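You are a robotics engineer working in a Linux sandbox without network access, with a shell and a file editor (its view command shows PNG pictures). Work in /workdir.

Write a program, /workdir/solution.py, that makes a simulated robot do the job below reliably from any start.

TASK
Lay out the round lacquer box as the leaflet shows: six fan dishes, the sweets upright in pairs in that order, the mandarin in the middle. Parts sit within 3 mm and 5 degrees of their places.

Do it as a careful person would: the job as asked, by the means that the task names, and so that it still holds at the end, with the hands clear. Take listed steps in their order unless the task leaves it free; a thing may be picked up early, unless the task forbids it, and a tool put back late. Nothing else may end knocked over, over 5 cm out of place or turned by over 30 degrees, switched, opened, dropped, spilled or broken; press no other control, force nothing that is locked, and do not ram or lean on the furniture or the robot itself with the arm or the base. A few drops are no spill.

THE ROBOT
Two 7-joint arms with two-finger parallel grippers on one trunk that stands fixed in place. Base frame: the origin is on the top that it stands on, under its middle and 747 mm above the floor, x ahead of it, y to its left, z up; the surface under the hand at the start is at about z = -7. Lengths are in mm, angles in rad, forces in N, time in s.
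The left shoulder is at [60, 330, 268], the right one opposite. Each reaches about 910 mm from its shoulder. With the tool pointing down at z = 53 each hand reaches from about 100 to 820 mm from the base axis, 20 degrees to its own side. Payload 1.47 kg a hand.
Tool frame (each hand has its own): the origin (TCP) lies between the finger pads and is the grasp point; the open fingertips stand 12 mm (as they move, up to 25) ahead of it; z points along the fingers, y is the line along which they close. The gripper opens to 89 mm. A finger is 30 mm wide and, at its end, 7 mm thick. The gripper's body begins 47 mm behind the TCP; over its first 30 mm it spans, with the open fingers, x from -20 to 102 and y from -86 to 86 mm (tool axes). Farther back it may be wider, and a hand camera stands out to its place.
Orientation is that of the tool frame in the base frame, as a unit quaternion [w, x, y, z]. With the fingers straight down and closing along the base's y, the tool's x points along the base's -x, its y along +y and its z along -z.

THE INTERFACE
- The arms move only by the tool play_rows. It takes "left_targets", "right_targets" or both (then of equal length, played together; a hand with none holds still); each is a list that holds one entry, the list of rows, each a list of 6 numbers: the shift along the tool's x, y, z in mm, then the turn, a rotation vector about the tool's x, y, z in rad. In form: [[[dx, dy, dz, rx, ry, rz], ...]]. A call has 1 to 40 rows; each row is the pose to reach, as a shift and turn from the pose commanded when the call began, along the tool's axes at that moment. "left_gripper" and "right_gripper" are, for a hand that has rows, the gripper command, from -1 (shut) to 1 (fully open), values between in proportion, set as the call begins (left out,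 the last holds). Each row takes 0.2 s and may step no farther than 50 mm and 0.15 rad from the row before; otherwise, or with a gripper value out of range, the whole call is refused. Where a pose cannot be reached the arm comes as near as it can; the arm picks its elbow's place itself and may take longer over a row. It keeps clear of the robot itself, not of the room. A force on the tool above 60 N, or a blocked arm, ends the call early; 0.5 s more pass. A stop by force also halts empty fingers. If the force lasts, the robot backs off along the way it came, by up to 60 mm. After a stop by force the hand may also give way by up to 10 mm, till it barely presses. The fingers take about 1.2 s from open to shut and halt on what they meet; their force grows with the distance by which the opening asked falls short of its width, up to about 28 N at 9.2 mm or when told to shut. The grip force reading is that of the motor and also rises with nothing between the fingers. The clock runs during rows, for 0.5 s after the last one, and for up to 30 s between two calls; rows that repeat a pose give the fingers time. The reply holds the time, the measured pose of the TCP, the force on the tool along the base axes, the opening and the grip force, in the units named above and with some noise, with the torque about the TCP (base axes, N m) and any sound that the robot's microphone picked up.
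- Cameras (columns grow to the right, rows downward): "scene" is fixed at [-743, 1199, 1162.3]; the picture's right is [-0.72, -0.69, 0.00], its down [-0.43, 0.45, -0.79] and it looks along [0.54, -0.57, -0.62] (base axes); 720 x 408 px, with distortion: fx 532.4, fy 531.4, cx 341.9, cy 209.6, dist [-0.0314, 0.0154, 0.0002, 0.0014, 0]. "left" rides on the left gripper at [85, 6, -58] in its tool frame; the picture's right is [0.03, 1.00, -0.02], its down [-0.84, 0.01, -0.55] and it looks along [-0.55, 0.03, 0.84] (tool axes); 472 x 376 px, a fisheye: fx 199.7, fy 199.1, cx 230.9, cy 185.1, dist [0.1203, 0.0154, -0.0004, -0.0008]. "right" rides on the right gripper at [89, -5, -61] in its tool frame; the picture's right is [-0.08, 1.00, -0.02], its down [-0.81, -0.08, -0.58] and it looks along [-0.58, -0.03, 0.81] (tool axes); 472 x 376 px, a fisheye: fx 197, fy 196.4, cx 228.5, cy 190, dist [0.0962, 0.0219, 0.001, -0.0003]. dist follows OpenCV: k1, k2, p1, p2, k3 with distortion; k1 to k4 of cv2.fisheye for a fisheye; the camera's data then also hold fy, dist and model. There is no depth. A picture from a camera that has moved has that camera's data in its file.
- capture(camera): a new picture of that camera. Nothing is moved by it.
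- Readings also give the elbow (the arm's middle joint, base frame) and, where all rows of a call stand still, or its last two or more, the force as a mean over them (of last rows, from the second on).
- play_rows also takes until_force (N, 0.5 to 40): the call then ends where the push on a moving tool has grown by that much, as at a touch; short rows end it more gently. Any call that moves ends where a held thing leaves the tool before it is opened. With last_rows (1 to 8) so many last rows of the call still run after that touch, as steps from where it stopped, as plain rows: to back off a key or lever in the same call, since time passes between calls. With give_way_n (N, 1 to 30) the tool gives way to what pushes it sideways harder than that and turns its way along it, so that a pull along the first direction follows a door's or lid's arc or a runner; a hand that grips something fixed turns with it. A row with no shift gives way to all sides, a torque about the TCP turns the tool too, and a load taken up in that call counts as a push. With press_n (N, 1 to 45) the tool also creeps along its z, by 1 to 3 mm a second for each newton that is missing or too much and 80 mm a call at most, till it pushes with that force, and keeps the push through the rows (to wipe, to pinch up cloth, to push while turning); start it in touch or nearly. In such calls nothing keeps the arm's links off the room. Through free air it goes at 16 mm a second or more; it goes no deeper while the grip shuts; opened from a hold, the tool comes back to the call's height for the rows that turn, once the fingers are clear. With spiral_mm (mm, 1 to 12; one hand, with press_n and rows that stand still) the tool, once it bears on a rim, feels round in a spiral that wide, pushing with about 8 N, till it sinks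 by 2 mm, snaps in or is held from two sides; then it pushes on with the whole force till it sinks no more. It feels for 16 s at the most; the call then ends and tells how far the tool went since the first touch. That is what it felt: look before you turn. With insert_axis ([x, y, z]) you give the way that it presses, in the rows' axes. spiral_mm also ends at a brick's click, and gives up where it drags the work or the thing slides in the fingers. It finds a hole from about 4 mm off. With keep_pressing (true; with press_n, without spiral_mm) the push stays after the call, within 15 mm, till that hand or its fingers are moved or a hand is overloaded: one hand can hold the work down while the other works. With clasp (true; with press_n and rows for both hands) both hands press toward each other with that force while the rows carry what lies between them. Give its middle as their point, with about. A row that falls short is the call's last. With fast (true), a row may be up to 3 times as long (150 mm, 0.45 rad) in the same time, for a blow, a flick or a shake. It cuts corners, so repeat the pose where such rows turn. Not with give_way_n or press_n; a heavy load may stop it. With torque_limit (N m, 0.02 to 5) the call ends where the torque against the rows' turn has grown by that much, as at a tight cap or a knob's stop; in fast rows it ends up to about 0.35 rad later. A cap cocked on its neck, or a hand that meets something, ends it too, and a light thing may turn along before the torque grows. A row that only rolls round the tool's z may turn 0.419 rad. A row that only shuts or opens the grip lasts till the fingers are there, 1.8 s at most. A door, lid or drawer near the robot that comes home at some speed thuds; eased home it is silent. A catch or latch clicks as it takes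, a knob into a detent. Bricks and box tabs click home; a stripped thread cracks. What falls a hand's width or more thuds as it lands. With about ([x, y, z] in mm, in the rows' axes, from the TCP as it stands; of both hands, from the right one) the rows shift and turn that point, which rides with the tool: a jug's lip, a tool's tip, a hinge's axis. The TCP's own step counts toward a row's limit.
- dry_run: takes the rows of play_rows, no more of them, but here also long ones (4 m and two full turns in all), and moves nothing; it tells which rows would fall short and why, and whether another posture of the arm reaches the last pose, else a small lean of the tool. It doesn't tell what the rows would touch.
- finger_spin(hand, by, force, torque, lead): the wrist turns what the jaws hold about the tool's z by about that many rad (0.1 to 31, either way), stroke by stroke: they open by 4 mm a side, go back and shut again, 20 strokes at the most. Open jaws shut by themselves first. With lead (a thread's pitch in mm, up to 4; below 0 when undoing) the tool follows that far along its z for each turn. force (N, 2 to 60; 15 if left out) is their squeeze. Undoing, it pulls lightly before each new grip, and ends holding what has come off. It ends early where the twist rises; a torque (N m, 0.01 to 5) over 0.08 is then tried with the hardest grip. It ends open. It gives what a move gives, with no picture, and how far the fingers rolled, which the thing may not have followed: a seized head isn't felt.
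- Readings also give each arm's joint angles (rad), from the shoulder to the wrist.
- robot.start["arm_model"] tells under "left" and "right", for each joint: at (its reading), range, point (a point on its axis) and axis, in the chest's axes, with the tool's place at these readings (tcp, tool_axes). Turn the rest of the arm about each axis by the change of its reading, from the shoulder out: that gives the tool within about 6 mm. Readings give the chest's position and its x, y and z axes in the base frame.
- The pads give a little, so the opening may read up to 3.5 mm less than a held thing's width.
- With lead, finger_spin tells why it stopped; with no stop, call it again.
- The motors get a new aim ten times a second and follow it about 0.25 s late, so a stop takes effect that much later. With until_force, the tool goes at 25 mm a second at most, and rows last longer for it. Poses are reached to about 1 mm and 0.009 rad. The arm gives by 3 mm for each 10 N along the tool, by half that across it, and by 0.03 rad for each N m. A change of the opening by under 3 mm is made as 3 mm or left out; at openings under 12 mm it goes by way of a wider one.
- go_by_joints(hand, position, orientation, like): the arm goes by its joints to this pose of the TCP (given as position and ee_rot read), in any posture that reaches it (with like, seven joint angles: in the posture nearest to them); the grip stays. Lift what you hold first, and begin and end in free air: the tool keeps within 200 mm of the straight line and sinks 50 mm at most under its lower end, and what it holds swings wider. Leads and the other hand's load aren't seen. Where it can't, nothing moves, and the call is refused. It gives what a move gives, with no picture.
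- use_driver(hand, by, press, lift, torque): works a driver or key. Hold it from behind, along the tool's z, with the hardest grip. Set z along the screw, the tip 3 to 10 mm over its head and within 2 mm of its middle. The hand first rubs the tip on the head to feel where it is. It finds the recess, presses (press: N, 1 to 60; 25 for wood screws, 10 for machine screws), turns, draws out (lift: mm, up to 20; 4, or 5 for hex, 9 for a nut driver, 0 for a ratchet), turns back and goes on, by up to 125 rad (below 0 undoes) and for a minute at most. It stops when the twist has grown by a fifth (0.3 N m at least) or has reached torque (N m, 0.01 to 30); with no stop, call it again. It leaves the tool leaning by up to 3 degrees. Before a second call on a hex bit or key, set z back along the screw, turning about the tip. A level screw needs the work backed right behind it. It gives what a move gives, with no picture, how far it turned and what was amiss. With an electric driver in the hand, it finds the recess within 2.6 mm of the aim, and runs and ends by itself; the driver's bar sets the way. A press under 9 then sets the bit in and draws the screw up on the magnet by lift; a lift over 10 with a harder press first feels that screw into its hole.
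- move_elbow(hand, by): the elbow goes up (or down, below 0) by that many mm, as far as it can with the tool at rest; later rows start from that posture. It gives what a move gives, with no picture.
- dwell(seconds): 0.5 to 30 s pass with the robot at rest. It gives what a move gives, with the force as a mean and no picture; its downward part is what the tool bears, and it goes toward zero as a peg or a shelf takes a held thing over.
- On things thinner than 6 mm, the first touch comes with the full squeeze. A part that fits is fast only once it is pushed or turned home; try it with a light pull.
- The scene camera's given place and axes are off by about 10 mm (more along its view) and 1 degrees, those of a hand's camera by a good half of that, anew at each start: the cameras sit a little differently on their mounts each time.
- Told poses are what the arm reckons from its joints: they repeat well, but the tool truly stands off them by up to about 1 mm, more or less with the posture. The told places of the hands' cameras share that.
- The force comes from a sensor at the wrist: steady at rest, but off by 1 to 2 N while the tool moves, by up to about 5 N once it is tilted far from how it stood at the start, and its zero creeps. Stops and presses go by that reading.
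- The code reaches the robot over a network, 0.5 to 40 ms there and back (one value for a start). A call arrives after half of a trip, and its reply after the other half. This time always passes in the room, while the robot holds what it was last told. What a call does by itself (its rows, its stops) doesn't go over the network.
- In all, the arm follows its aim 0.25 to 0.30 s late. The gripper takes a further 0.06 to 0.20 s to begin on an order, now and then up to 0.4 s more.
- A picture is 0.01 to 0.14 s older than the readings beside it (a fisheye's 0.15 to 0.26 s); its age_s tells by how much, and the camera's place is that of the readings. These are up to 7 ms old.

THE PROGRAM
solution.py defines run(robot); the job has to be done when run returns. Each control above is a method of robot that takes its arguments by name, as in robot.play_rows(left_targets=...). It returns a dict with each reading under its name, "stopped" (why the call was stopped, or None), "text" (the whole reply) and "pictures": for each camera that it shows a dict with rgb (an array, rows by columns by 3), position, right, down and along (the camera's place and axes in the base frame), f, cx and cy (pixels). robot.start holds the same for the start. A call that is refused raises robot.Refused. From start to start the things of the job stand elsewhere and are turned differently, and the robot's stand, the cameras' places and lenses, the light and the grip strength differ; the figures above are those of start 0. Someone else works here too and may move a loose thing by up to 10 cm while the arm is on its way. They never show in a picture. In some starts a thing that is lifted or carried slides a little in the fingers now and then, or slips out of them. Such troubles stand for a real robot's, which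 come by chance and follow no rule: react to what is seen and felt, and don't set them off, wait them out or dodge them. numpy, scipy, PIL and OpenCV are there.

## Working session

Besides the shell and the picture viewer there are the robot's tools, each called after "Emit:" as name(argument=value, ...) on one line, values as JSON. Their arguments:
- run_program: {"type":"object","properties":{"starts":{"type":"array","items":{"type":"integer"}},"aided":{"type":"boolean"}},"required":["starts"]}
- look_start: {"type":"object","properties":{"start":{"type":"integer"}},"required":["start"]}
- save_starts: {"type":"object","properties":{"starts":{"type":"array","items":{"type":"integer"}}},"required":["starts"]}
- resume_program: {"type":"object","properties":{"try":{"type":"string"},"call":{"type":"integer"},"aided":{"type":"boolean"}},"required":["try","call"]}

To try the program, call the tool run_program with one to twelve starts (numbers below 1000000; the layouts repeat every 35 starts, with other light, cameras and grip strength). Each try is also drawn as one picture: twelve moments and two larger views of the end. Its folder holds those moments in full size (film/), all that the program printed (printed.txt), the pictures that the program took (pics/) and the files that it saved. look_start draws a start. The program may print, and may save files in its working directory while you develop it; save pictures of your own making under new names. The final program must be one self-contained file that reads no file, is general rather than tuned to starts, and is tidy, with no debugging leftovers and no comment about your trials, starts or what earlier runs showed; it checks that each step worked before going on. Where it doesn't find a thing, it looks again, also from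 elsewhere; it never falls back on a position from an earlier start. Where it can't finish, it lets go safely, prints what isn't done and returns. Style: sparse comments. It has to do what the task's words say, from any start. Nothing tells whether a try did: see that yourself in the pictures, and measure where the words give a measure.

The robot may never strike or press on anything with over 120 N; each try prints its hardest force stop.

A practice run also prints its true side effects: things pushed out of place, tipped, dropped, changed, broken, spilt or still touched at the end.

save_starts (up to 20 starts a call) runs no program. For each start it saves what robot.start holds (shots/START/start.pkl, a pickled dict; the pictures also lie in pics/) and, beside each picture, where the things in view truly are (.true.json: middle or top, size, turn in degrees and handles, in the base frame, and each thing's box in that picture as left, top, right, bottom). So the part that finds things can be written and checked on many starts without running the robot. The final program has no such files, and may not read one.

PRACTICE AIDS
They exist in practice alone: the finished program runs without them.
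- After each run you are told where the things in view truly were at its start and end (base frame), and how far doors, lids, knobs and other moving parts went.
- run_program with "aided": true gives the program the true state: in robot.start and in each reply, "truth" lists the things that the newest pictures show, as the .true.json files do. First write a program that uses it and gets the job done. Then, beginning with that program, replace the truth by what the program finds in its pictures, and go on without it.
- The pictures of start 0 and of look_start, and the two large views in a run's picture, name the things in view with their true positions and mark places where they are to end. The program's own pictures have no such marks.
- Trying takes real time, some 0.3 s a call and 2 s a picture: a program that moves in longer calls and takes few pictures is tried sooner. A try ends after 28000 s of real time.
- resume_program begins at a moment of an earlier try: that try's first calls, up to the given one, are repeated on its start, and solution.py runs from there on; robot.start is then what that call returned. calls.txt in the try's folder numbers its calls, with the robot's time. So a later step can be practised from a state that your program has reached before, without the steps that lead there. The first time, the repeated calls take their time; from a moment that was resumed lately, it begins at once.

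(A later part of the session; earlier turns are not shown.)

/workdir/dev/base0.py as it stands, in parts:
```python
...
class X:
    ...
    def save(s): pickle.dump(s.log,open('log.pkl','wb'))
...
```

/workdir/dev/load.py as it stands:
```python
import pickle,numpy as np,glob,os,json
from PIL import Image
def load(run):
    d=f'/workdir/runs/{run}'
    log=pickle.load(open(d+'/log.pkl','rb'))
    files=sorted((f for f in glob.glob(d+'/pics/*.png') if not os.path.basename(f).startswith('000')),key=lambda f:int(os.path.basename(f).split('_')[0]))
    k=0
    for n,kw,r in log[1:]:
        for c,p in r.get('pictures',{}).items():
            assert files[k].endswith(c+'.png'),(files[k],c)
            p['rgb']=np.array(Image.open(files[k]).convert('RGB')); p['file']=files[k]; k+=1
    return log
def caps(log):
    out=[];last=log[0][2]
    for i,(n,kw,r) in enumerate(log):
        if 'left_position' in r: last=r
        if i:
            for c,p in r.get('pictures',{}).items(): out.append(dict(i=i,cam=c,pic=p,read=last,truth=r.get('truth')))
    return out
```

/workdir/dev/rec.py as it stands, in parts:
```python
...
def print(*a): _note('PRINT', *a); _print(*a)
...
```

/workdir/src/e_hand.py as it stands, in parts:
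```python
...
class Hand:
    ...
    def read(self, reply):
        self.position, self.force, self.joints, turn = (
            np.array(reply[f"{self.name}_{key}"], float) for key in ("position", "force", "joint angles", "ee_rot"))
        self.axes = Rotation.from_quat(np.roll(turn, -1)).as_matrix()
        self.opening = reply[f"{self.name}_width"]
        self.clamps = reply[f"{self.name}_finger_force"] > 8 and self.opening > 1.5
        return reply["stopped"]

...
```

Emit:
run_program(starts=[0,1,4,7], aided=true)

```text
start 0: the program ran to its end; ended at 1282 s after 779 calls; force stops 0; side effects: none; picture: runs/024_start0/film.png
truly, at the start (base frame, mm): round lacquer box middle [345.0, 169.0, 4.0], turned -86.0 degrees; fan dish middle [201.0, 371.0, 5.0], turned 47.0 degrees; fan dish middle [167.0, 509.0, 5.0], turned -104.0 degrees; fan dish middle [321.0, 399.0, 5.0], turned -73.0 degrees; fan dish middle [307.0, 550.0, 5.0], turned -100.0 degrees; fan dish middle [436.0, 427.0, 5.0], turned -96.0 degrees; fan dish middle [550.0, 570.0, 5.0], turned -18.0 degrees; sesame ball middle [300.0, -17.0, 12.0], turned -140.0 degrees; green tea ball middle [146.0, -31.0, 12.0], turned 80.0 degrees; green tea ball middle [192.0, -21.0, 12.0], turned -65.0 degrees; cocoa cookie middle [132.0, -139.0, 7.0], turned -103.0 degrees; cocoa cookie middle [251.0, -41.0, 7.0], turned 94.0 degrees; rose coconut ball middle [293.0, -165.0, 12.0], turned 4.0 degrees; rose coconut ball middle [325.0, -93.0, 12.0], turned -21.0 degrees; almond cookie middle [244.0, -151.0, 7.0], turned -132.0 degrees; almond cookie middle [220.0, -108.0, 7.0], turned -129.0 degrees
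truly, at the end (base frame, mm): round lacquer box middle [345.0, 169.0, 4.0], turned -86.0 degrees; fan dish middle [276.0, 122.0, 14.0], turned 123.0 degrees; fan dish middle [270.0, 206.0, 14.0], turned 65.0 degrees; fan dish middle [415.0, 216.0, 14.0], turned -56.0 degrees; fan dish middle [421.0, 133.0, 14.0], turned -115.0 degrees; fan dish middle [352.0, 84.0, 14.0], turned -175.0 degrees; fan dish middle [339.0, 252.0, 14.0], turned 4.0 degrees; sesame ball middle [372.0, 83.0, 21.0], turned -160.0 degrees; sesame ball middle [332.0, 80.0, 21.0], turned -166.0 degrees; green tea ball middle [416.0, 114.0, 21.0], turned 117.0 degrees; green tea ball middle [432.0, 150.0, 21.0], turned -10.0 degrees; cocoa cookie middle [428.0, 201.0, 15.0], turned -19.0 degrees; cocoa cookie middle [406.0, 234.0, 15.0], turned 43.0 degrees; rose coconut ball middle [359.0, 259.0, 21.0], turned -46.0 degrees; rose coconut ball middle [319.0, 253.0, 21.0], turned -70.0 degrees; almond cookie middle [275.0, 225.0, 15.0], turned -95.0 degrees
Trying again: the cocoa cookie is not where it was
Trying again: the fingers met something beside the rose coconut ball
Trying again: the fingers met something beside the taro swirl puff
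d 1.4/1.6 1.1/1.0 0.7/0.3 1.0/0.9 0.3/0.6 0.5/0.7 s 1.2/1.1 2.4/0.7 g 0.3/2.0 0.6/1.5 c 1.2/1.2 0.7/1.1 r 0.9/1.0 1.2/2.2 a 0.4/0.7 2.0 t 1.4 0.9 m 1.2
calls 780 pics 113 real 1140 s, robot 1091 s

start 1: the program ran to its end; ended at 1480 s after 1169 calls; force stops 0; side effects: none; picture: runs/024_start1/film.png
truly, at the start (base frame, mm): round lacquer box middle [287.0, -109.0, 7.0], turned -91.0 degrees; fan dish middle [140.0, 151.0, 8.0], turned 140.0 degrees; fan dish middle [202.0, 342.0, 8.0], turned -119.0 degrees; fan dish middle [321.0, 169.0, 8.0], turned -80.0 degrees; fan dish middle [327.0, 291.0, 8.0], turned -179.0 degrees; fan dish middle [427.0, 169.0, 8.0], turned -81.0 degrees; fan dish middle [575.0, 186.0, 8.0], turned 92.0 degrees; sesame ball middle [250.0, -357.0, 15.0], turned 77.0 degrees; sesame ball middle [366.0, -380.0, 15.0], turned 112.0 degrees; green tea ball middle [148.0, -422.0, 15.0], turned -80.0 degrees; green tea ball middle [298.0, -328.0, 15.0], turned 157.0 degrees; cocoa cookie middle [365.0, -321.0, 10.0], turned -64.0 degrees; cocoa cookie middle [231.0, -310.0, 10.0], turned -56.0 degrees; rose coconut ball middle [316.0, -369.0, 15.0], turned -43.0 degrees; rose coconut ball middle [171.0, -363.0, 15.0], turned 175.0 degrees; almond cookie middle [182.0, -305.0, 10.0], turned -169.0 degrees
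truly, at the end (base frame, mm): round lacquer box middle [336.0, -85.0, 7.0], turned -91.0 degrees; fan dish middle [334.0, -170.0, 17.0], turned 180.0 degrees; fan dish middle [408.0, -128.0, 17.0], turned -120.0 degrees; fan dish middle [409.0, -44.0, 17.0], turned -61.0 degrees; fan dish middle [262.0, -126.0, 17.0], turned 120.0 degrees; fan dish middle [337.0, -1.0, 17.0], turned 0.0 degrees; fan dish middle [263.0, -42.0, 17.0], turned 59.0 degrees; sesame ball middle [355.0, -174.0, 24.0], turned 119.0 degrees; sesame ball middle [314.0, -173.0, 24.0], turned 106.0 degrees; green tea ball middle [422.0, -113.0, 24.0], turned 101.0 degrees; green tea ball middle [401.0, -147.0, 24.0], turned 151.0 degrees; cocoa cookie middle [402.0, -26.0, 18.0], turned -53.0 degrees; cocoa cookie middle [421.0, -60.0, 18.0], turned -1.0 degrees; rose coconut ball middle [357.0, 2.0, 24.0], turned 35.0 degrees; rose coconut ball middle [316.0, 2.0, 24.0], turned -7.0 degrees; almond cookie middle [270.0, -22.0, 18.0], turned -127.0 degrees
Looking again: the box was not felt where it was seen
Trying again: the fingers met something beside the green tea ball
Trying again: the arm fell short
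Trying again: the arm fell short
Trying again: no grasp is in reach
Trying again: no grasp is in reach
Trying again: no grasp is in reach
Trying again: no grasp is in reach
Trying again: no grasp is in reach
Trying again: no grasp is in reach
Trying again: no grasp is in reach
Trying again: no grasp is in reach
Trying again: no grasp is in reach
Trying again: no grasp is in reach
Trying again: no grasp is in reach
Trying again: no grasp is in reach
Trying again: no grasp is in reach
Trying again: no grasp is in reach
Trying again: no grasp is in reach
Trying again: no grasp is in reach
Trying again: no grasp is in reach
Trying again: no grasp is in reach
Giving up: a taro swirl puff could not be placed
Not done: taro swirl puff, 1 of 2 not in place
Not done: mandarin, 1 of 1 not in place
d 0.7/1.0 0.6/0.4 0.2/0.7 0.4/0.6 0.9/0.9 0.6/0.4 s 1.2/0.5 0.8/0.8 g 1.8/0.7 1.3/0.2 c 1.5/1.8 0.9/1.7 r 0.7/1.0 0.1/1.8 a 1.0/1.1 0.9 t 0.5 - m -
calls 1170 pics 116 real 1661 s, robot 1575 s

start 4: the program ran to its end; ended at 1541 s after 955 calls; force stops 0; side effects: none; picture: runs/024_start4/film.png
truly, at the start (base frame, mm): round lacquer box middle [353.0, 191.0, 1.0], turned -86.0 degrees; fan dish middle [119.0, 209.0, 3.0], turned -63.0 degrees; fan dish middle [217.0, 511.0, 3.0], turned -114.0 degrees; fan dish middle [312.0, 419.0, 3.0], turned -82.0 degrees; fan dish middle [316.0, 566.0, 3.0], turned -103.0 degrees; fan dish middle [452.0, 431.0, 3.0], turned 158.0 degrees; fan dish middle [462.0, 536.0, 3.0], turned -106.0 degrees; sesame ball middle [114.0, -120.0, 9.0], turned 69.0 degrees; sesame ball middle [125.0, -68.0, 9.0], turned -82.0 degrees; green tea ball middle [200.0, -162.0, 9.0], turned 57.0 degrees; green tea ball middle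 [171.0, -115.0, 9.0], turned 178.0 degrees; cocoa cookie middle [302.0, -11.0, 4.0], turned 163.0 degrees; cocoa cookie middle [146.0, -155.0, 4.0], turned 146.0 degrees; rose coconut ball middle [334.0, -70.0, 9.0], turned 38.0 degrees; rose coconut ball middle [279.0, -142.0, 9.0], turned 98.0 degrees; almond cookie middle [241.0, -24.0, 4.0], turned 0.0 degrees
truly, at the end (base frame, mm): round lacquer box middle [354.0, 191.0, 1.0], turned -86.0 degrees; fan dish middle [288.0, 223.0, 10.0], turned 65.0 degrees; fan dish middle [421.0, 160.0, 10.0], turned -115.0 degrees; fan dish middle [414.0, 233.0, 10.0], turned -55.0 degrees; fan dish middle [360.0, 118.0, 10.0], turned -175.0 degrees; fan dish middle [294.0, 150.0, 10.0], turned 125.0 degrees; fan dish middle [349.0, 265.0, 10.0], turned 4.0 degrees; sesame ball middle [343.0, 113.0, 16.0], turned 31.0 degrees; sesame ball middle [377.0, 116.0, 16.0], turned -38.0 degrees; green tea ball middle [415.0, 143.0, 16.0], turned 115.0 degrees; green tea ball middle [430.0, 174.0, 16.0], turned 154.0 degrees; cocoa cookie middle [407.0, 249.0, 11.0], turned -155.0 degrees; cocoa cookie middle [426.0, 220.0, 11.0], turned -154.0 degrees; rose coconut ball middle [330.0, 267.0, 16.0], turned 33.0 degrees; rose coconut ball middle [366.0, 268.0, 16.0], turned 150.0 degrees; almond cookie middle [278.0, 209.0, 11.0], turned 122.0 degrees
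Trying again: the sesame ball has not arrived
Trying again: the mandarin is not where it was
Trying again: the mandarin is not where it was
Trying again: the mandarin is not where it was
d 0.4/1.0 1.1/1.6 0.6/1.4 0.6/0.6 0.4/0.3 0.6/1.1 s 0.9/1.3 0.4/0.5 g 0.6/1.7 0.8/1.2 c 1.2/1.8 0.4/0.9 r 0.8/1.0 1.2/1.1 a 2.1 0.8/0.9 t 0.4 1.3 m 1.3
calls 956 pics 150 real 1345 s, robot 1288 s

start 7: the program ran to its end; ended at 1361 s after 843 calls; force stops 0; side effects: none; picture: runs/024_start7/film.png
truly, at the start (base frame, mm): round lacquer box middle [361.0, -30.0, 0.0], turned 180.0 degrees; fan dish middle [154.0, 73.0, 2.0], turned 96.0 degrees; fan dish middle [106.0, 196.0, 2.0], turned -59.0 degrees; fan dish middle [288.0, 186.0, 2.0], turned -99.0 degrees; fan dish middle [588.0, 322.0, 2.0], turned 132.0 degrees; fan dish middle [425.0, 223.0, 2.0], turned -77.0 degrees; fan dish middle [459.0, 418.0, 2.0], turned -169.0 degrees; sesame ball middle [199.0, -307.0, 8.0], turned 123.0 degrees; sesame ball middle [438.0, -291.0, 8.0], turned -102.0 degrees; green tea ball middle [242.0, -346.0, 8.0], turned 19.0 degrees; green tea ball middle [259.0, -301.0, 8.0], turned -134.0 degrees; cocoa cookie middle [295.0, -364.0, 3.0], turned 118.0 degrees; cocoa cookie middle [405.0, -327.0, 3.0], turned -121.0 degrees; rose coconut ball middle [255.0, -242.0, 8.0], turned 160.0 degrees; rose coconut ball middle [215.0, -216.0, 8.0], turned -38.0 degrees; almond cookie middle [366.0, -228.0, 3.0], turned 18.0 degrees
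truly, at the end (base frame, mm): round lacquer box middle [363.0, -29.0, 0.0], turned 179.0 degrees; fan dish middle [286.0, -27.0, 10.0], turned 88.0 degrees; fan dish middle [324.0, -96.0, 10.0], turned 148.0 degrees; fan dish middle [440.0, -31.0, 10.0], turned -91.0 degrees; fan dish middle [327.0, 39.0, 10.0], turned 28.0 degrees; fan dish middle [404.0, 37.0, 10.0], turned -31.0 degrees; fan dish middle [402.0, -97.0, 10.0], turned -151.0 degrees; sesame ball middle [419.0, -91.0, 16.0], turned 151.0 degrees; sesame ball middle [387.0, -109.0, 16.0], turned -144.0 degrees; green tea ball middle [444.0, -13.0, 16.0], turned 87.0 degrees; green tea ball middle [444.0, -49.0, 16.0], turned -125.0 degrees; cocoa cookie middle [421.0, 29.0, 11.0], turned 172.0 degrees; cocoa cookie middle [390.0, 49.0, 11.0], turned -177.0 degrees; rose coconut ball middle [308.0, 32.0, 16.0], turned 158.0 degrees; rose coconut ball middle [341.0, 50.0, 16.0], turned -108.0 degrees; almond cookie middle [282.0, -45.0, 11.0], turned 22.0 degrees
d 1.0/1.4 0.9/0.8 0.2/1.2 0.8/1.6 0.7/0.9 1.1/1.0 s 0.4/1.1 2.0/0.5 g 0.2/0.4 0.2/1.3 c 0.8/1.8 0.5/1.7 r 0.2/1.2 0.2/0.9 a 0.6 1.0/1.3 t 0.6 0.7 m 0.8
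calls 844 pics 115 real 1249 s, robot 1197 s
```

View /workdir/runs/024_start0/film.png

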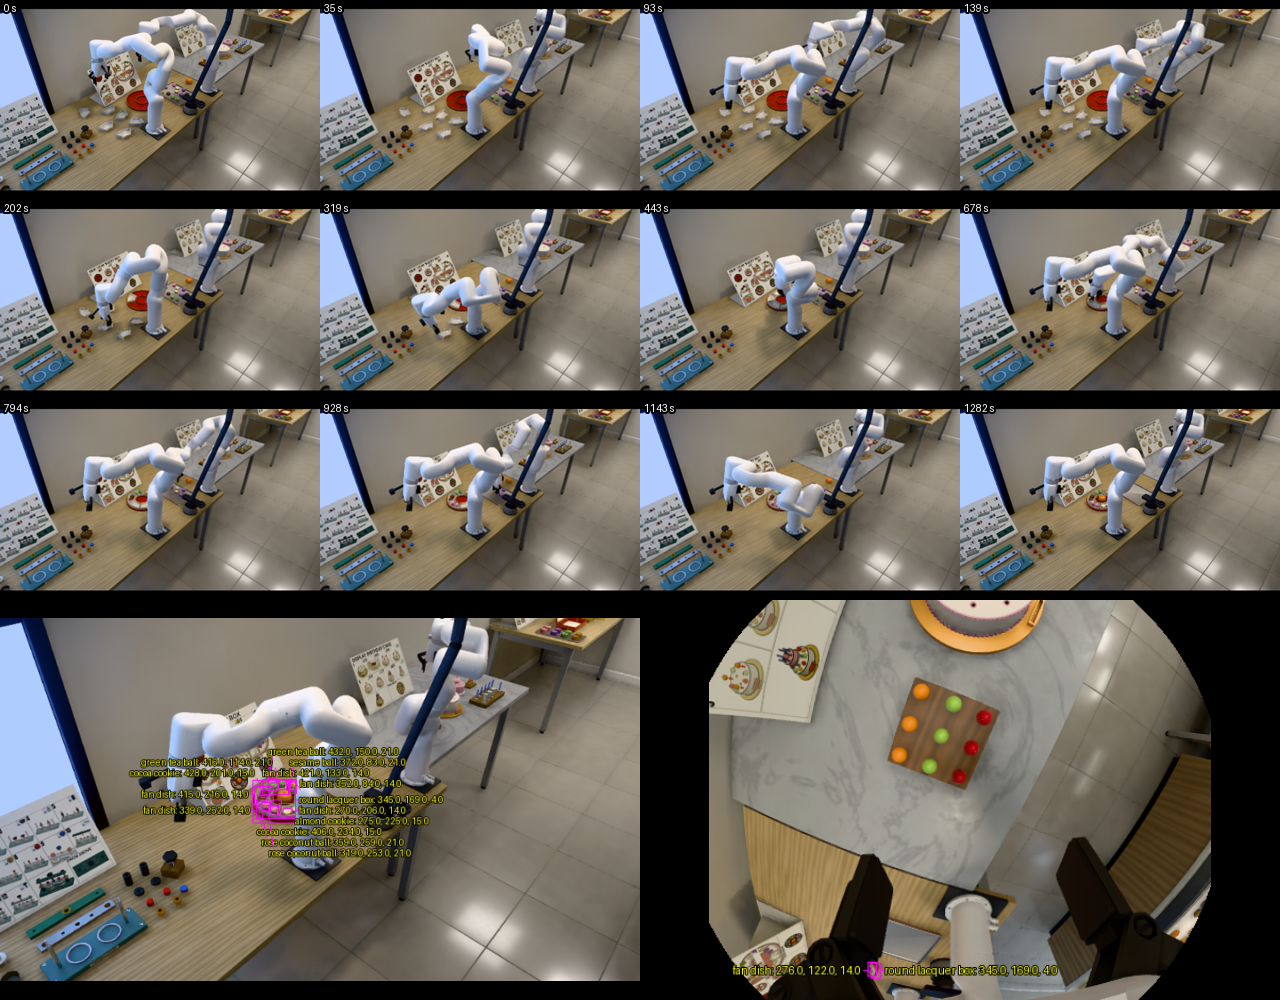

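View /workdir/runs/024_start7/film.png

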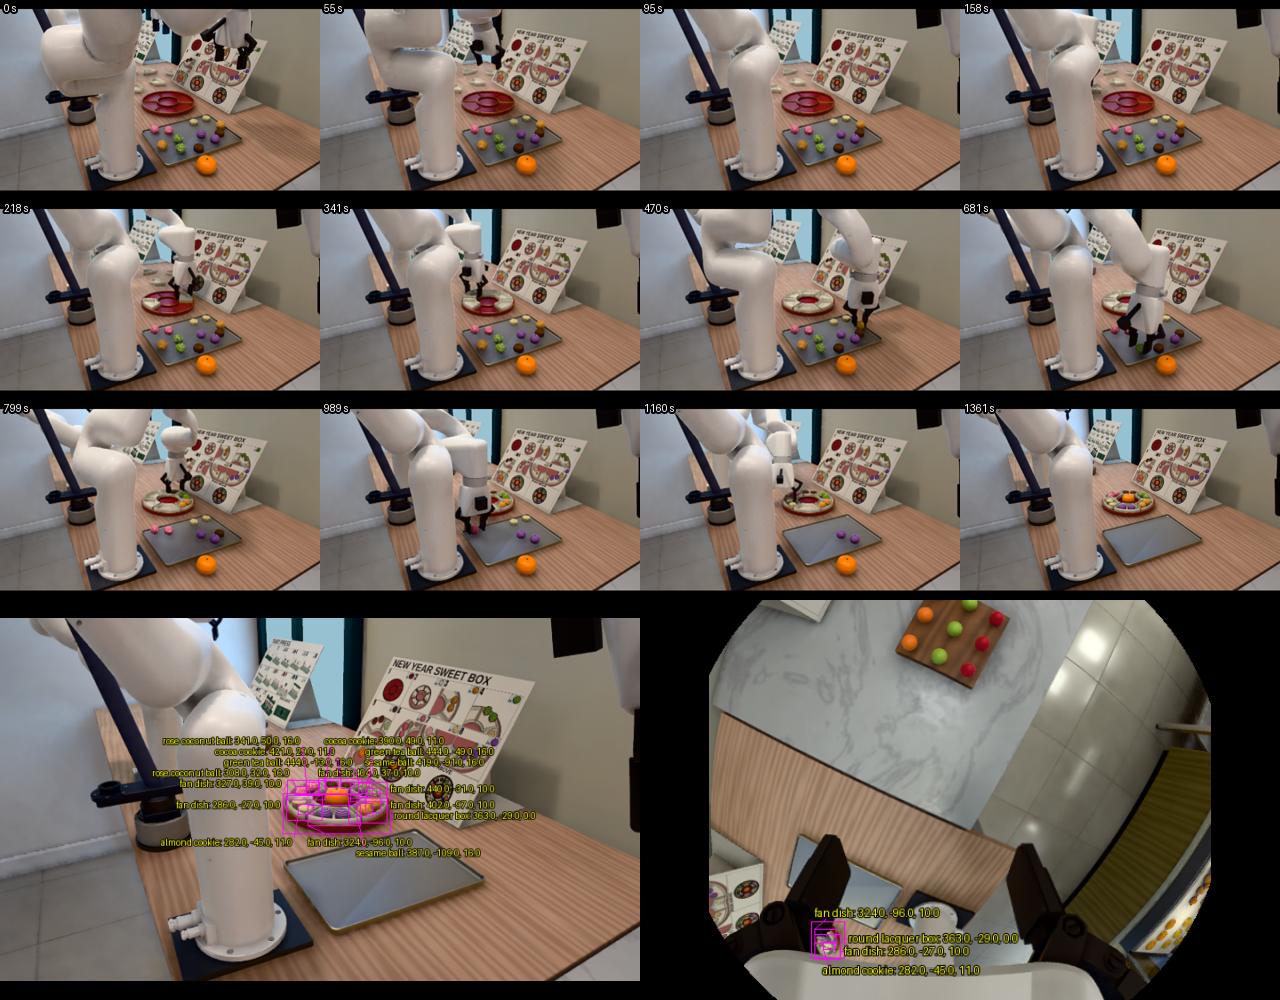

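```bash
cd /workdir && cat tmp/p_all.txt; ls runs/024_start7 runs/024_start7/film
```

```text
0 s1.06: dL4.5t0.35>relay 25s
1 s1.06: dL4.7t0.35>relay aR3.7t0.5>relay 29s
2 s0.94: 26s
3 s1.02: dL1.7>relay aR15.8>relay aR15.3>relay aR15.3>relay aR15.3>relay aR15.3>relay aR15.3>relay aR15.3>relay aR15.3>relay 39s
4 s0.93: dR4.5t0.2>relay 29s
5 s0.94: aR7.1t0.85 23s
6 s0.94: 28s
7 s0.98: dR4.0>relay 26s
8 s1.01: 26s
9 s0.93: 26s
10 s1.05: dL10.9t0.65>relay 24s
11 s1.05: aR5.7t0.85 20s
12 s1.01: 26s
13 s0.97: aR9.6t0.85 tR8.0t0.85 23s
14 s1.00: 28s
15 s0.93: dR7.4t0.35 rR15.3>relay rR15.3>relay rR15.3>relay rR15.3>relay rR15.3>relay rR15.3>relay rR15.3>relay rR15.3>relay (pushr7.3 t0.65 o65 rest0.4) (pushr10.6 t0.85 o65 rest1.7) tR15.3>relay tR15.3>relay tR15.3>relay tR15.3>relay tR15.3>relay tR15.3>relay tR15.3>relay tR15.3>relay tR15.3>relay 85s
16 s0.94: 30s
17 s0.99: aR2.9t0.2>relay 25s
18 s0.94: 25s
19 s0.95: dL5.0t0.5>relay 24s
20 s1.00: 23s
21 s0.98: 24s
22 s1.02: dL4.8t0.35>relay 27s
23 s1.00: 20s
24 s0.97: dL8.9t0.35 rR15.5>relay rR15.3>relay rR15.3>relay rR15.3>relay rR15.3>relay rR15.3>relay rR15.3>relay rR15.3>relay aR7.1t0.85 (pushr8.4 t0.85 o68 rest1.0) (pushr6.0 t0.65 o68 rest0.4) tR15.3>relay tR15.2>relay tR15.2>relay tR15.2>relay tR15.2>relay tR15.2>relay tR15.2>relay tR15.2>relay tR15.2>relay 67s
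25 s0.98: dR5.2t0.35>relay 26s
26 s0.95: aR6.2t0.5>relay 25s
27 s0.98: 27s
28 s1.04: 27s
29 s0.96: dR11.5t0.65>relay 22s
30 s0.92: dR5.4t0.35 (pushl6.7 t0.35 o89 rest1.3) rR15.3>relay rR15.3>relay rR15.3>relay rR15.3>relay rR15.3>relay rR15.3>relay rR15.3>relay rR15.3>relay rR15.3>relay (pushr7.1 t0.65 o64 rest1.7) (pushr8.1 t0.65 o64 rest0.4) tR15.3>relay tR15.3>relay tR15.3>relay tR15.3>relay tR15.3>relay tR15.3>relay tR15.3>relay tR15.3>relay tR15.3>relay 94s
31 s1.02: 23s
32 s0.93: dL5.2t0.5>relay 26s
33 s1.03: cR5.5t0.85 tR11.6t0.85 27s
34 s1.05: dL4.3>relay 22s
runs/024_start7:
calls.txt
film
film.png
log.pkl
notes.txt
pics
printed.txt
solution.py

runs/024_start7/film:
00_0s.png
01_55s.png
02_95s.png
03_158s.png
04_218s.png
05_341s.png
06_470s.png
07_681s.png
08_799s.png
09_989s.png
10_1160s.png
11_1361s.png
```

```bash
cd /workdir && cat > tmp/fin.py <<'E'
import sys,glob,numpy as np,cv2
from PIL import Image
ims=[]
for d in sorted(sum((glob.glob(f'/workdir/runs/{a}*') for a in sys.argv[1:]),[])):
    f=sorted(glob.glob(d+'/pics/*.png'))[-1]; im=np.array(Image.open(f).convert('RGB')).astype(float)
    red=(im[...,0]>2.2*im[...,1]+10)&(im[...,0]>60); ys,xs=np.nonzero(cv2.erode(red.astype(np.uint8),np.ones((2,2)))); c=(float(np.median(xs)),float(np.median(ys))) if len(xs) else (236.,188.)
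    k=cv2.resize(cv2.getRectSubPix(im.astype(np.uint8),(200,200),c),None,fx=1.7,fy=1.7,interpolation=cv2.INTER_CUBIC); cv2.putText(k,d.split('/')[-1],(3,14),0,0.5,(255,255,0),1); ims.append(k)
while len(ims)%4: ims.append(ims[0]*0)
Image.fromarray(np.vstack([np.hstack(ims[i:i+4]) for i in range(0,len(ims),4)])).save('/workdir/tmp/b.png')
E
python tmp/fin.py 024; grep -n "PRINT" runs/024_start1/notes.txt | head -8
```

```text
4:46/p14 PRINT Looking again: the box was not felt where it was seen
195:434/p72 PRINT Trying again: the fingers met something beside the green tea ball
271:556/p87 PRINT Trying again: the arm fell short
322:636/p96 PRINT Trying again: the arm fell short
458:832/p116 PRINT Trying again: no grasp is in reach
477:852/p116 PRINT Trying again: no grasp is in reach
496:872/p116 PRINT Trying again: no grasp is in reach
515:891/p116 PRINT Trying again: no grasp is in reach
```

View /workdir/tmp/b.png

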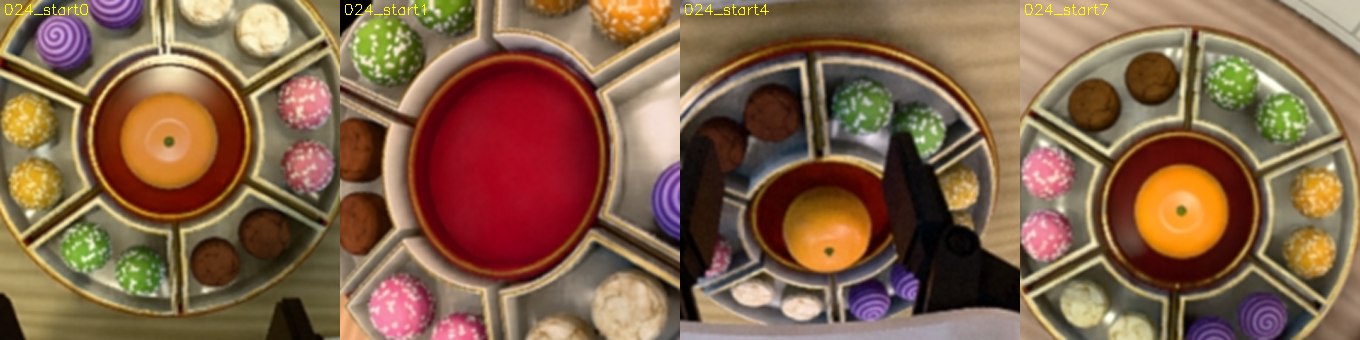

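```bash
cd /workdir && W=210 ./nt 024_start1 540 560; echo; W=210 ./nt 024_start1 622 640; echo;  W=230 ./nt 024_start1 790 835 | head -32
```

```text
543/p86 box True 0.95 E[-0.2 -0.3 1.6] 0.7deg
543/p86 track dish True 1.00 E[-0.7 0.7 1.] -0.1deg
543/p86 track cocoa True 1.00 0.22 E[-0.8 0.8 1.3]
543/p86 MISS cocoa (2, 1) True [-0.2 -0.1] E[-0.8 0.8 1.3]
546/p86 dry [234.2 -303.5 98.1 2.2 0.] left hand would fall short: row 10, 11, 12, 13 (row 10: joint 7 at its end (1 is at the shoulder); short by 50.0 mm and 1.798 rad; another posture of 
547/p86 PLAN cocoa left 1.27 [234.2 -303.5 38.1 5.4 0.] (2, -1) [417.1 -52.1 49. 6. 0.] [8. 0. -33.7] 47.97
553/p87 track almon True 1.00 0.48 E[0.2 -1.3 0.3]
553/p87 track cocoa True 1.00 0.39 E[0.3 -0.7 0.3]
556/p87 STOP the arm fell short [-0.1 0.4 -1.2]
556/p87 PRINT Trying again: the arm fell short

622/p94 lower 1.60 [-0.3 -0.1 1.1] stop5
625/p94 grip 32.95 33.20 0.00
630/p95 box True 0.91 E[0.3 -0.2 1.6] 0.7deg
630/p95 track dish True 1.00 E[0.4 0.1 1.1] 0.4deg
630/p95 track cocoa True 0.93 1.51 E[0. 1.4 1.3]
630/p95 track rose True 0.99 1.33 E[0.5 0.1 1.3]
630/p95 MISS rose (3, -1) True [-0.7 -0.3] E[0.5 0.1 1.3]
631/p95 PLAN rose right 2.62 [175.2 -356.8 40.7 1. 0.7] (3, 1) [310.1 -0.8 50.3 2.5 0.7] [-7.8 0. -36.2] 45.85
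635/p96 track taro True 0.94 1.77 
635/p96 track almon True 1.00 0.36 E[-0.2 -0.7 0.6]
635/p96 track rose True 1.00 1.65 E[0.1 -0.2 0.6]
636/p96 STOP the arm fell short [0.2 0.2 0.4]
636/p96 PRINT Trying again: the arm fell short
638/p96 dry [176.6 -357.7 100.7 1. 0.7] right hand would fall short: row 1, 2, 3 (row 1: the arm would meet the robot's body; short by 11.0 mm and 0.017 rad; another posture of the arm reach
639/p96 dry [417.6 -458.5 125. 4.4 0.6] right hand would fall short: row 10, 11, 12, 15, 16, 17, 22, 23, 24, 25, 26, 27, 28, 29 (row 10: joint 7 at its end (1 is at the shoulder); short by 0
640/p96 PLAN rose right 4.76 [182. -356.9 38.7 0.7 0.8] (3, 1) [306.4 -4.1 49.1 2.7 0.8] [-12.6 0. -34.2] 45.85

792/p114 box True 0.84 E[-0.5 0.5 0.6] 0.6deg
792/p114 track dish True 0.99 E[-0.2 -0.1 0.1] 0.3deg
792/p114 track almon True 0.73 0.96 
792/p114 track taro True 0.79 1.82 
792/p114 MISS taro (5, -1) True [-1.3 -0.3] 
795/p114 straighten [-1. -0.5 -0.1 2.3 -0. 1.1 0.]
796/p114 PUSH taro right 0.06 [224.6 -124. 44.2 1.2 0.] (5, -1) [221.7 -125.6 44.2 1.2 0.] [0. -31. -32.] 88.70
800/p115 box True 0.84 E[-0.5 0.6 0.7] 0.6deg
800/p115 track dish True 1.00 E[-0.3 0.1 0.3] 0.3deg
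800/p115 track almon True 0.83 2.13 
800/p115 track taro True 0.88 1.80 
800/p115 MISS taro (5, -1) True [-1.3 -0.3] 
802/p115 lower -0.11 [0. -0.1 0.] None
808/p116 box True 0.83 E[-0.3 0.7 0.1] 0.7deg
808/p116 track dish True 1.00 E[-0.1 0.2 -0.4] 0.3deg
808/p116 track almon True 0.86 2.07 
808/p116 track taro True 0.89 1.79 
808/p116 MISS taro (5, -1) True [0.3 -0.4] 
811/p116 straighten [-1. -0.5 -0.1 2.3 -0. 1.1 0.]
812/p116 dry [218.3 -401.5 101.5 5.9 0.2] right hand would fall short: row 7, 8, 10, 11, 12 (row 7: joint 2, 4 at its end (1 is at the shoulder); short by 34.0 mm and 3.77 rad; another posture
813/p116 dry [269.6 -144.3 87.3 4.7 0.3] right hand would fall short: row 10, 11 (row 10: joint 2, 4 at its end (1 is at the shoulder); short by 119.0 mm and 4.625 rad; another posture of the
814/p116 dry [267.8 -140.8 87. 4.6 0.2] right hand would fall short: row 20, 21 (row 20: the arm would meet the robot's body; short by 9.0 mm and 0.646 rad; another posture of the arm reache
815/p116 dry [272.3 -147.2 87. 4.7 0.5] right hand would fall short: row 9 (row 9: the arm would meet the robot's body; short by 129.0 mm and 4.852 rad; another posture of the arm reaches th
816/p116 dry [223. -400.9 125. 2.4 0.5] left hand would fall short: row 11, 12, 13, 14, 15, 16, 17, 18, 19, 20 (row 11: the arm would meet the other arm; short by 120.0 mm and 4.381 rad; ano
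817/p116 dry [269.6 -144.3 87.3 2.2 0.3] left hand would fall short: row 17, 18, 19, 20, 21 (row 17: the arm would meet the robot's body; short by 0.0 mm and 1.553 rad; another posture of the
819/p116 dry [275.3 -149.7 86.1 4.8 0.7] right hand would fall short: row 9 (row 9: the arm would meet the robot's body; short by 127.0 mm and 4.782 rad; another posture of the arm reaches th
820/p116 dry [222.1 -396.6 125. 2.8 0.7] left hand would fall short: row 11, 15 (row 11: the arm would meet the other arm; short by 18.0 mm and 0.017 rad; another posture of the arm reaches t
821/p116 dry [345.2 -294.3 170. 2.1 0.7] left hand would fall short: row 11, 12, 13, 14, 15, 16, 17, 18, 19, 20, 21 (row 11: the arm is stretched; short by 69.0 mm and 2.88 rad; another postu
822/p116 dry [221.6 -400.4 125. 2.8 0.5] left hand would fall short: row 11, 15 (row 11: the arm would meet the other arm; short by 10.0 mm and 0.017 rad; another posture of the arm reaches t
824/p116 dry [292.5 -308.1 84.1 5.1 0.8] right hand would fall short: row 9 (row 9: the arm would meet the robot's body; short by 105.0 mm and 4.677 rad; another posture of the arm reaches th
825/p116 dry [227.4 -415.2 98.7 5.7 0.9] right hand would fall short: row 7 (row 7: joint 2, 4 at its end (1 is at the shoulder); short by 37.0 mm and 4.224 rad; another posture of the arm re
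826/p116 dry [298.6 -259.5 84.1 5. 0.8] right hand would fall short: row 9 (row 9: joint 4 at its end (1 is at the shoulder); short by 80.0 mm and 4.817 rad; another posture of the arm reach
```

```bash
cd /workdir && cat tmp/q5.py; python tmp/q5.py 024_start1 550 558;  python tmp/q5.py 024_start1 631 637
```

```text
exec(open('/workdir/dev/off.py').read())
L=load(sys.argv[1])
for i in range(int(sys.argv[2]),int(sys.argv[3])):
    n,k,r=L[i]; h='right' if 'right_targets' in k or k.get('hand')=='right' or k.get('camera')=='right' else 'left'
    if 'refused' in r: print(i,n,r); continue
    t=r['text']; t=t[:t.index('clock')] if 'clock' in t else t
    print(i,n,h[0],len(k.get(h+'_targets',[[]])[0]),*[r.get(h+'_'+x) for x in('position','force','joint angles')],t[:230].replace('\n',' '))
550 play_rows l 9 [175.2, -32.6, 91.2] [0.0, 0.3, -0.7] [-0.094, -0.714, 1.37, 2.66, 1.321, 0.838, -1.431] 
551 play_rows l 8 [243.2, -244.1, 90.8] [0.4, 0.6, -0.6] [-0.951, -0.904, 1.955, 1.848, 1.278, 0.979, -1.237] 
552 play_rows l 2 [243.2, -244.1, 90.8] [0.2, 0.2, -0.5] [-0.949, -0.904, 1.955, 1.848, 1.278, 0.979, -1.237] 
553 capture l 0 None None None taken
554 play_rows l 4 [219.5, -207.0, 91.1] [0.2, -0.2, -0.5] [-0.813, -0.801, 1.913, 2.026, 1.26, 0.906, -1.283] 
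555 play_rows l 24 [220.2, -206.9, 72.5] [0.1, -0.4, -0.4] [-1.045, -0.764, 2.168, 1.806, 0.754, 0.99, 1.737] 
556 play_rows l 6 [230.5, -272.6, 71.1] [-0.1, 0.4, -1.2] [-1.716, -0.705, 2.972, 1.508, 0.133, 0.939, 2.142] 
557 play_rows l 5 [230.6, -272.0, 88.3] [0.3, -0.2, -0.3] [-1.705, -0.677, 2.957, 1.503, 0.138, 0.97, 2.138] 
631 dry_run r 15 None None None every row is in reach
632 dry_run r 7 None None None every row is in reach
633 play_rows r 25 [268.7, -346.6, 85.9] [0.4, -0.1, 0.1] [-0.377, -0.463, 0.407, 2.873, 0.106, 0.986, 2.754] 
634 play_rows r 2 [268.7, -346.6, 85.8] [0.4, 0.2, 0.4] [-0.377, -0.463, 0.407, 2.873, 0.106, 0.986, 2.754] 
635 capture r 0 None None None taken
636 play_rows r 8 [180.4, -357.9, 72.8] [0.2, 0.2, 0.4] [-0.201, -0.527, 0.571, 3.007, -0.038, 1.15, 2.627] 
```

```bash
cd /workdir && python - <<'E'
import pickle
s=pickle.load(open('shots/1/start.pkl','rb'))
for h in ('right','left'):
    m=s['arm_model'][h]
    for k,v in m.items():
        if isinstance(v,list) and isinstance(v[0],dict):
            for j in v: print(j)
        else: print(k,v)
E
grep -l move_elbow runs/*/calls.txt | head; python - <<'E'
exec(open('/workdir/dev/off.py').read())
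L=load('024_start1')
for i in (812,813,818): print(L[i][2]['text']); print(np.array(L[i][1].get('right_targets',L[i][1].get('left_targets'))[0])) if i==813 else 0
E
```

```text
at [-1.51163, -0.26616, -0.03246, 2.01568, -0.00873, 1.39138, 1.60029]
range [[-3.05433, 3.05433], [-2.02458, 2.05949], [-3.05433, 3.05433], [-0.05236, 3.15905], [-3.05433, 3.05433], [-1.65806, 3.10669], [-3.05433, 3.05433]]
point [[60.0, -330.0, 0.0], [60.0, -330.0, 0.0], [55.4, -253.1, 282.7], [56.7, -303.7, 296.5], [66.4, -654.4, 311.8], [66.4, -654.4, 311.8], [68.6, -730.4, 214.8]]
axis [[0.0, 0.0, 1.0], [0.9983, 0.0591, 0.0], [-0.0155, 0.2625, 0.9648], [0.9996, 0.0278, 0.0085], [0.0289, -0.9836, -0.178], [0.9996, 0.0294, -0.0001], [-0.0001, -0.0004, -1.0]]
slides [False, False, False, False, False, False, False]
tcp [68.6, -730.5, 65.0]
tool_axes [[-1.0, 0.0001, 0.0001], [0.0001, 1.0, -0.0004], [-0.0001, -0.0004, -1.0]]
at [0.48171, 0.17698, 0.23579, 1.7558, -0.04311, 1.21353, -2.41205]
range [[-3.05433, 3.05433], [-2.02458, 2.05949], [-3.05433, 3.05433], [-0.05236, 3.15905], [-3.05433, 3.05433], [-1.65806, 3.10669], [-3.05433, 3.05433]]
point [[60.0, 330.0, 0.0], [60.0, 330.0, 0.0], [105.7, 306.1, 288.5], [144.6, 272.0, 279.5], [406.3, 42.6, 232.4], [406.3, 42.6, 232.4], [463.0, -8.1, 135.4]]
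axis [[0.0, 0.0, -1.0], [0.4633, 0.8862, 0.0], [-0.156, 0.0815, -0.9844], [0.6542, 0.7552, -0.0411], [-0.6987, 0.6243, 0.3493], [0.6661, 0.7459, -0.0007], [0.0002, 0.0008, 1.0]]
slides [False, False, False, False, False, False, False]
tcp [462.9, -8.2, -14.4]
tool_axes [[-1.0, -0.0006, 0.0002], [-0.0006, 1.0, -0.0008], [-0.0002, -0.0008, -1.0]]
right hand would fall short: row 7, 8, 10, 11, 12 (row 7: joint 2, 4 at its end (1 is at the shoulder); short by 34.0 mm and 3.77 rad; another posture of the arm reaches the last pose)
right hand would fall short: row 10, 11 (row 10: joint 2, 4 at its end (1 is at the shoulder); short by 119.0 mm and 4.625 rad; another posture of the arm reaches the last pose)
[[ -47.58  -40.3    27.08    0.11    0.02   -0.43]
 [ -98.58  -71.9    53.28    0.24    0.03   -0.86]
 [-151.63  -94.58   78.96    0.36    0.04   -1.29]
 [-205.33 -108.3   104.47    0.5     0.05   -1.71]
 [-258.31 -113.24  130.18    0.64    0.05   -2.13]
 [-309.25 -109.78  156.41    0.79    0.03   -2.55]
 [-324.12 -109.8   214.54    0.79    0.03   -2.55]
 [-312.86 -109.78  170.52    0.79    0.03   -2.55]
 [-377.15 -216.69  154.03    0.89    0.01   -2.87]
 [-515.96 -270.94  118.5    -0.87    0.01    2.81]
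 [-525.4  -270.95  155.41   -0.87    0.01    2.81]]
clock: 1369.0
left_position: [242.7, 685.6, 328.2]
left_ee_rot: [-0.066, 0.847, 0.517, 0.108]
left_force: [-0.3, -0.7, -0.3]
left_torque: [0.11, -0.06, 0.02]
left_width: 73.9
left_finger_force: 0.0
left_joint angles: [0.147, -0.867, -0.841, 2.222, -0.752, 1.377, 0.621]
left_elbow: [-132.9, 398.0, 484.1]
right_position: [242.0, -686.8, 327.6]
right_ee_rot: [0.068, 0.846, -0.518, 0.108]
right_force: [0.0, -0.3, 0.2]
right_torque: [0.08, 0.0, 0.0]
right_width: 88.3
right_finger_force: 0.1
right_joint angles: [-1.009, -0.473, -0.073, 2.279, -0.047, 1.079, 0.038]
right_elbow: [10.0, -258.9, 553.1]
left joints allow a turn about the tool's z of: [4.014, -2.793]
chest position: [0.2, -0.1, 268.0]
chest axes: [[1.0, 0.0, 0.0], [0.0, 1.0, 0.0], [0.0, 0.0, 1.0]]
```

```bash
cd /workdir && cat > tmp/k1.py <<'E'
exec(open('/workdir/dev/off.py').read())
for run in sys.argv[1:]:
    L=load(run); o={'left':[], 'right':[]}; flips=bad=0
    for i,(n,k,r) in enumerate(L):
        if 'refused' in r: print(i,n,r['refused'][:100]); continue
        for h in o:
            if n=='go_by_joints' and k['hand']==h: o[h].append('S')
            if n=='capture' and k['camera']==h:
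                j=next(x[2][h+'_joint angles'] for x in L[i::-1] if h+'_joint angles' in x[2]); o[h].append(f'{10*(j[0]-j[2]):.0f}')
            if n=='dry_run' and h+'_targets' in k:
                t=np.array(k[h+'_targets'][0]); f=len(t)>1 and np.abs(np.diff(t[:,5])).max()>3; b='fall short' in r['text']; flips+=f and b; bad+=b and not f
    print(run,'flip refusals',flips,'other',bad)
    for h in o: print(h[0],' '.join(o[h]))
E
python tmp/k1.py 024_start0 024_start1 024_start4 024_start7
```

```text
024_start0 flip refusals 1 other 0
l -8 -6 -0 -8 -1 4 -0 -5 -11 -8 -11 -10 -8 -7 -3 -1 4 9 2 -4 -3 -4 15 -5 -6 4 6 6 -1 7 10 11 10 10 9 -4 -4 1 2 2 5 7 8 7 -5 -23 -13 S -7 -10 -16 -21 -20 S -1 -2 3 2 8
r -1 1 4 -1 -4 4 -2 -6 -10 -12 -5 -7 -17 -1 1 9 6 3 2 -39 -36 S -4 -7 5 8 7 7 -6 -2 13 15 13 14 17 16 15 19 21 24 15 7 6 6 6 7 16 17 18 18 14 7 3 4 4 4 4
024_start1 flip refusals 304 other 6
l -2 -0 4 -2 -1 1 4 -1 2 -0 4 8 12 12 18 19 18 9 23 25 28 48 34 41 32 32 S -1 3 -0 -6 -4 -4 -3 -8 -29 S 0 10 11 11 11 13 12 S S S S S S S S S S S S S S S S S S
r -9 -6 -0 -8 -4 -16 -11 -6 1 0 -11 -9 -2 -10 -8 -21 -18 -12 -7 -7 -6 -11 -10 -17 1 -14 -14 17 12 9 4 4 6 -2 2 5 4 1 -1 -9 -1 7 5 S -15 -15 -33 -33 S -15 -12 -6 -8 -8 -11 -8 -7 -8 -11 -22 5 1 0 14 12 16 15 15 18 49 45 S -22 -10 -17 S -17 -17 S S S S S S S S S S S S S S S S S S S
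024_start4 flip refusals 9 other 0
l -5 -4 1 -5 1 7 3 -2 -6 -5 1 2 5 0 -8 -6 -6 -5 3 3 3 11 7 1 1 -1 0 0 0 -14 -7 14 11 7 7 5 2 1 1 0 11 5 2 20 20 -0 -0 1 0 0 0 0 14 14 -0 -5 -5 5 6 7 8 4 4 3 3 9 13 37
r -2 -0 4 -2 -4 3 -2 -6 -9 -11 -8 -6 0 -7 -13 -0 11 14 18 18 18 18 17 19 21 22 20 20 18 8 6 4 4 1 2 -2 -16 -40 -35 S -7 0 -2 0 0 4 5 5 8 9 8 8 11 8 6 7 4 4 12 13 10 4 -2 -2 -1 -4 0 -6 -6 -5 -7 -5 -1 -4 -3 1 -5 8 -4 -35 -47 S -8 3
024_start7 flip refusals 17 other 3
l 1 2 5 -0 4 3 7 9 12 12 11 3 1 -12 -10 -7 -9 -17 -36 -12 -12 -10 -5 -1 -4 -6 -9 -11 -9 -7 1 2 6 12 14 14 14 22 20 20 20 18 37 37
r 8 9 10 6 9 7 6 4 2 2 14 12 10 12 13 -1 1 2 8 8 -10 -6 -4 -7 -7 -11 -11 -9 -3 0 3 3 1 1 8 10 14 13 13 20 9 8 18 20 19 19 -4 -3 -2 -2 -4 11 1 2 -3 1 -2 -4 -5 -4 -0 -4 -4 -6 -5 -6 -6 -2 1 1 5
```

```bash
cd /workdir && for r in 024_start0 024_start4; do echo == $r; ./nt $r | grep -B6 PRINT | cut -c1-175; done; ./nt 024_start1 425 434
```

```text
== 024_start0
421/p63 track taro True 1.00 1.82 
421/p63 track taro True 0.93 0.64 
421/p63 track cocoa False 1.00 82.21 E[0.3 -0. 0.2]
424/p64 track taro True 0.97 1.81 
424/p64 track taro True 0.91 0.63 
424/p64 track cocoa False 1.00 82.21 E[0.3 -0. 0.2]
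424/p64 PRINT Trying again: the cocoa cookie is not where it was
--
470/p71 track cocoa True 1.00 0.81 E[-0.3 -0.3 -0.1]
470/p71 MISS cocoa (2, -1) True [-1.2 -0.] E[-0.3 -0.3 -0.1]
472/p71 PLAN rose right 0.71 [287.9 -159.1 40.3 1.7 0.] (3, -1) [349.7 256.7 48.1 2. 0.] [-8. 0. -35.8] 45.82
476/p72 track almon True 0.94 2.57 E[0.9 -0.2 0.5]
476/p72 track rose True 1.00 0.55 E[0.7 0.5 0.5]
480/p72 lower 12.64 [0. 0.2 0.8] stop4
480/p72 PRINT Trying again: the fingers met something beside the rose coconut ball
--
679/p100 track sesam True 0.81 1.85 E[1.1 0.6 0.2]
679/p100 track taro True 1.00 1.57 
679/p100 MISS taro (5, 1) True [-0.6 -0.6] 
682/p100 PLAN taro left 0.90 [198.6 -166.3 40.3 4.3 0.] (5, -1) [267. 129.7 48. 2.9 0.] [8. 0. -35.8] 45.82
687/p101 track taro True 0.99 1.48 
689/p101 lower 2.82 [-0.6 -0.2 0.2] None
689/p101 PRINT Trying again: the fingers met something beside the taro swirl puff
== 024_start4
313/p53 track sesam False 0.48 
316/p54 box True 0.93 E[-1. 0.7 0.8] 0.9deg
316/p54 track dish True 0.90 E[-0.1 0.8 0.2] 0.1deg
316/p54 track dish True 0.95 E[-0.1 0.2 0.2] 0.1deg
316/p54 track sesam False 0.37 
316/p54 MISS sesam (0, 1) False [-1.6 -0.] 
316/p54 PRINT Trying again: the sesame ball has not arrived
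--
865/p126 PLAN manda left 0.32 [356.2 191.8 46.4 3.6 0.] () [354.2 191.2 46.4 3.6 0.] [0. 0. -39.1] 63.20
868/p127 box True 0.95 E[-0.4 0.2 1.] 0.8deg
868/p127 track manda False 1.00 5.26 
871/p128 box True 0.94 E[-0.3 0.3 1.5] 0.8deg
871/p128 track manda False 0.95 5.24 
871/p128 MISS manda () False [2. 0.6] 
871/p128 PRINT Trying again: the mandarin is not where it was
--
898/p138 detect dish (array([353.7, 191.3, 0.9]), 650) unseen m []
898/p138 detect mandarin (array([353.7, 191.3, 0.9]), 650) unseen ['m0.97[525.6 41.2 0.]']
907/p140 detect sesame ball (array([231.2, -105.6, 0.]), 170) unseen []
908/p140 PLAN manda right 3.03 [518.7 41.2 39.8 2.5 0.7] () [347.7 187.9 48.1 2.6 0.7] [-6.9 0. -39.8] 63.20
912/p141 track manda False 0.49 3.48 
917/p142 track manda False 0.39 3.48 
917/p142 PRINT Trying again: the mandarin is not where it was
920/p142 straighten [-1. -0.5 -0.1 2.3 -0. 1.1 0.]
927/p144 detect mandarin (array([525.6, 41.2, 0.]), 150) unseen ['m0.83[492.7 200. 0.]']
931/p144 PLAN manda left 3.77 [485.8 200. 39.8 3.4 0.7] () [347.7 187.9 48.1 4.1 0.7] [-6.9 0. -39.8] 63.20
935/p145 track manda False 0.40 4.49 
938/p146 track manda False 0.42 4.49 
938/p146 PRINT Trying again: the mandarin is not where it was
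425/p71 box True 0.99 E[-0.7 -0.4 1.8] 0.7deg
425/p71 track dish True 1.00 E[-0.5 0.1 1.2] 0.3deg
425/p71 track sesam True 0.88 1.02 E[-0.7 -0. 1.5]
425/p71 track green True 0.82 1.11 E[-0.5 -0.3 1.5]
425/p71 MISS green (1, -1) True [0.4 -1.] E[-0.5 -0.3 1.5]
426/p71 dry [381.6 -127.5 121.1 2.4 0.7] right hand would fall short: row 19, 20, 21, 22, 25 (row 19: joint 7 at its end (1 is at the shoulder); short by 2.0 mm and 1.292
427/p71 PLAN green right 7.97 [149. -431.1 40.7 5.8 0.7] None [308. -315.8 40.7 4.7 0.7] [-7.8 0. -36.2] 34.85
431/p72 track rose True 1.00 1.84 E[-0.8 0.4 0.6]
431/p72 track green True 0.89 1.68 E[-1.4 -1.2 0.6]
434/p72 lower 7.39 [0. 0.3 0.] stop3
434/p72 PRINT Trying again: the fingers met something beside the green tea ball
```

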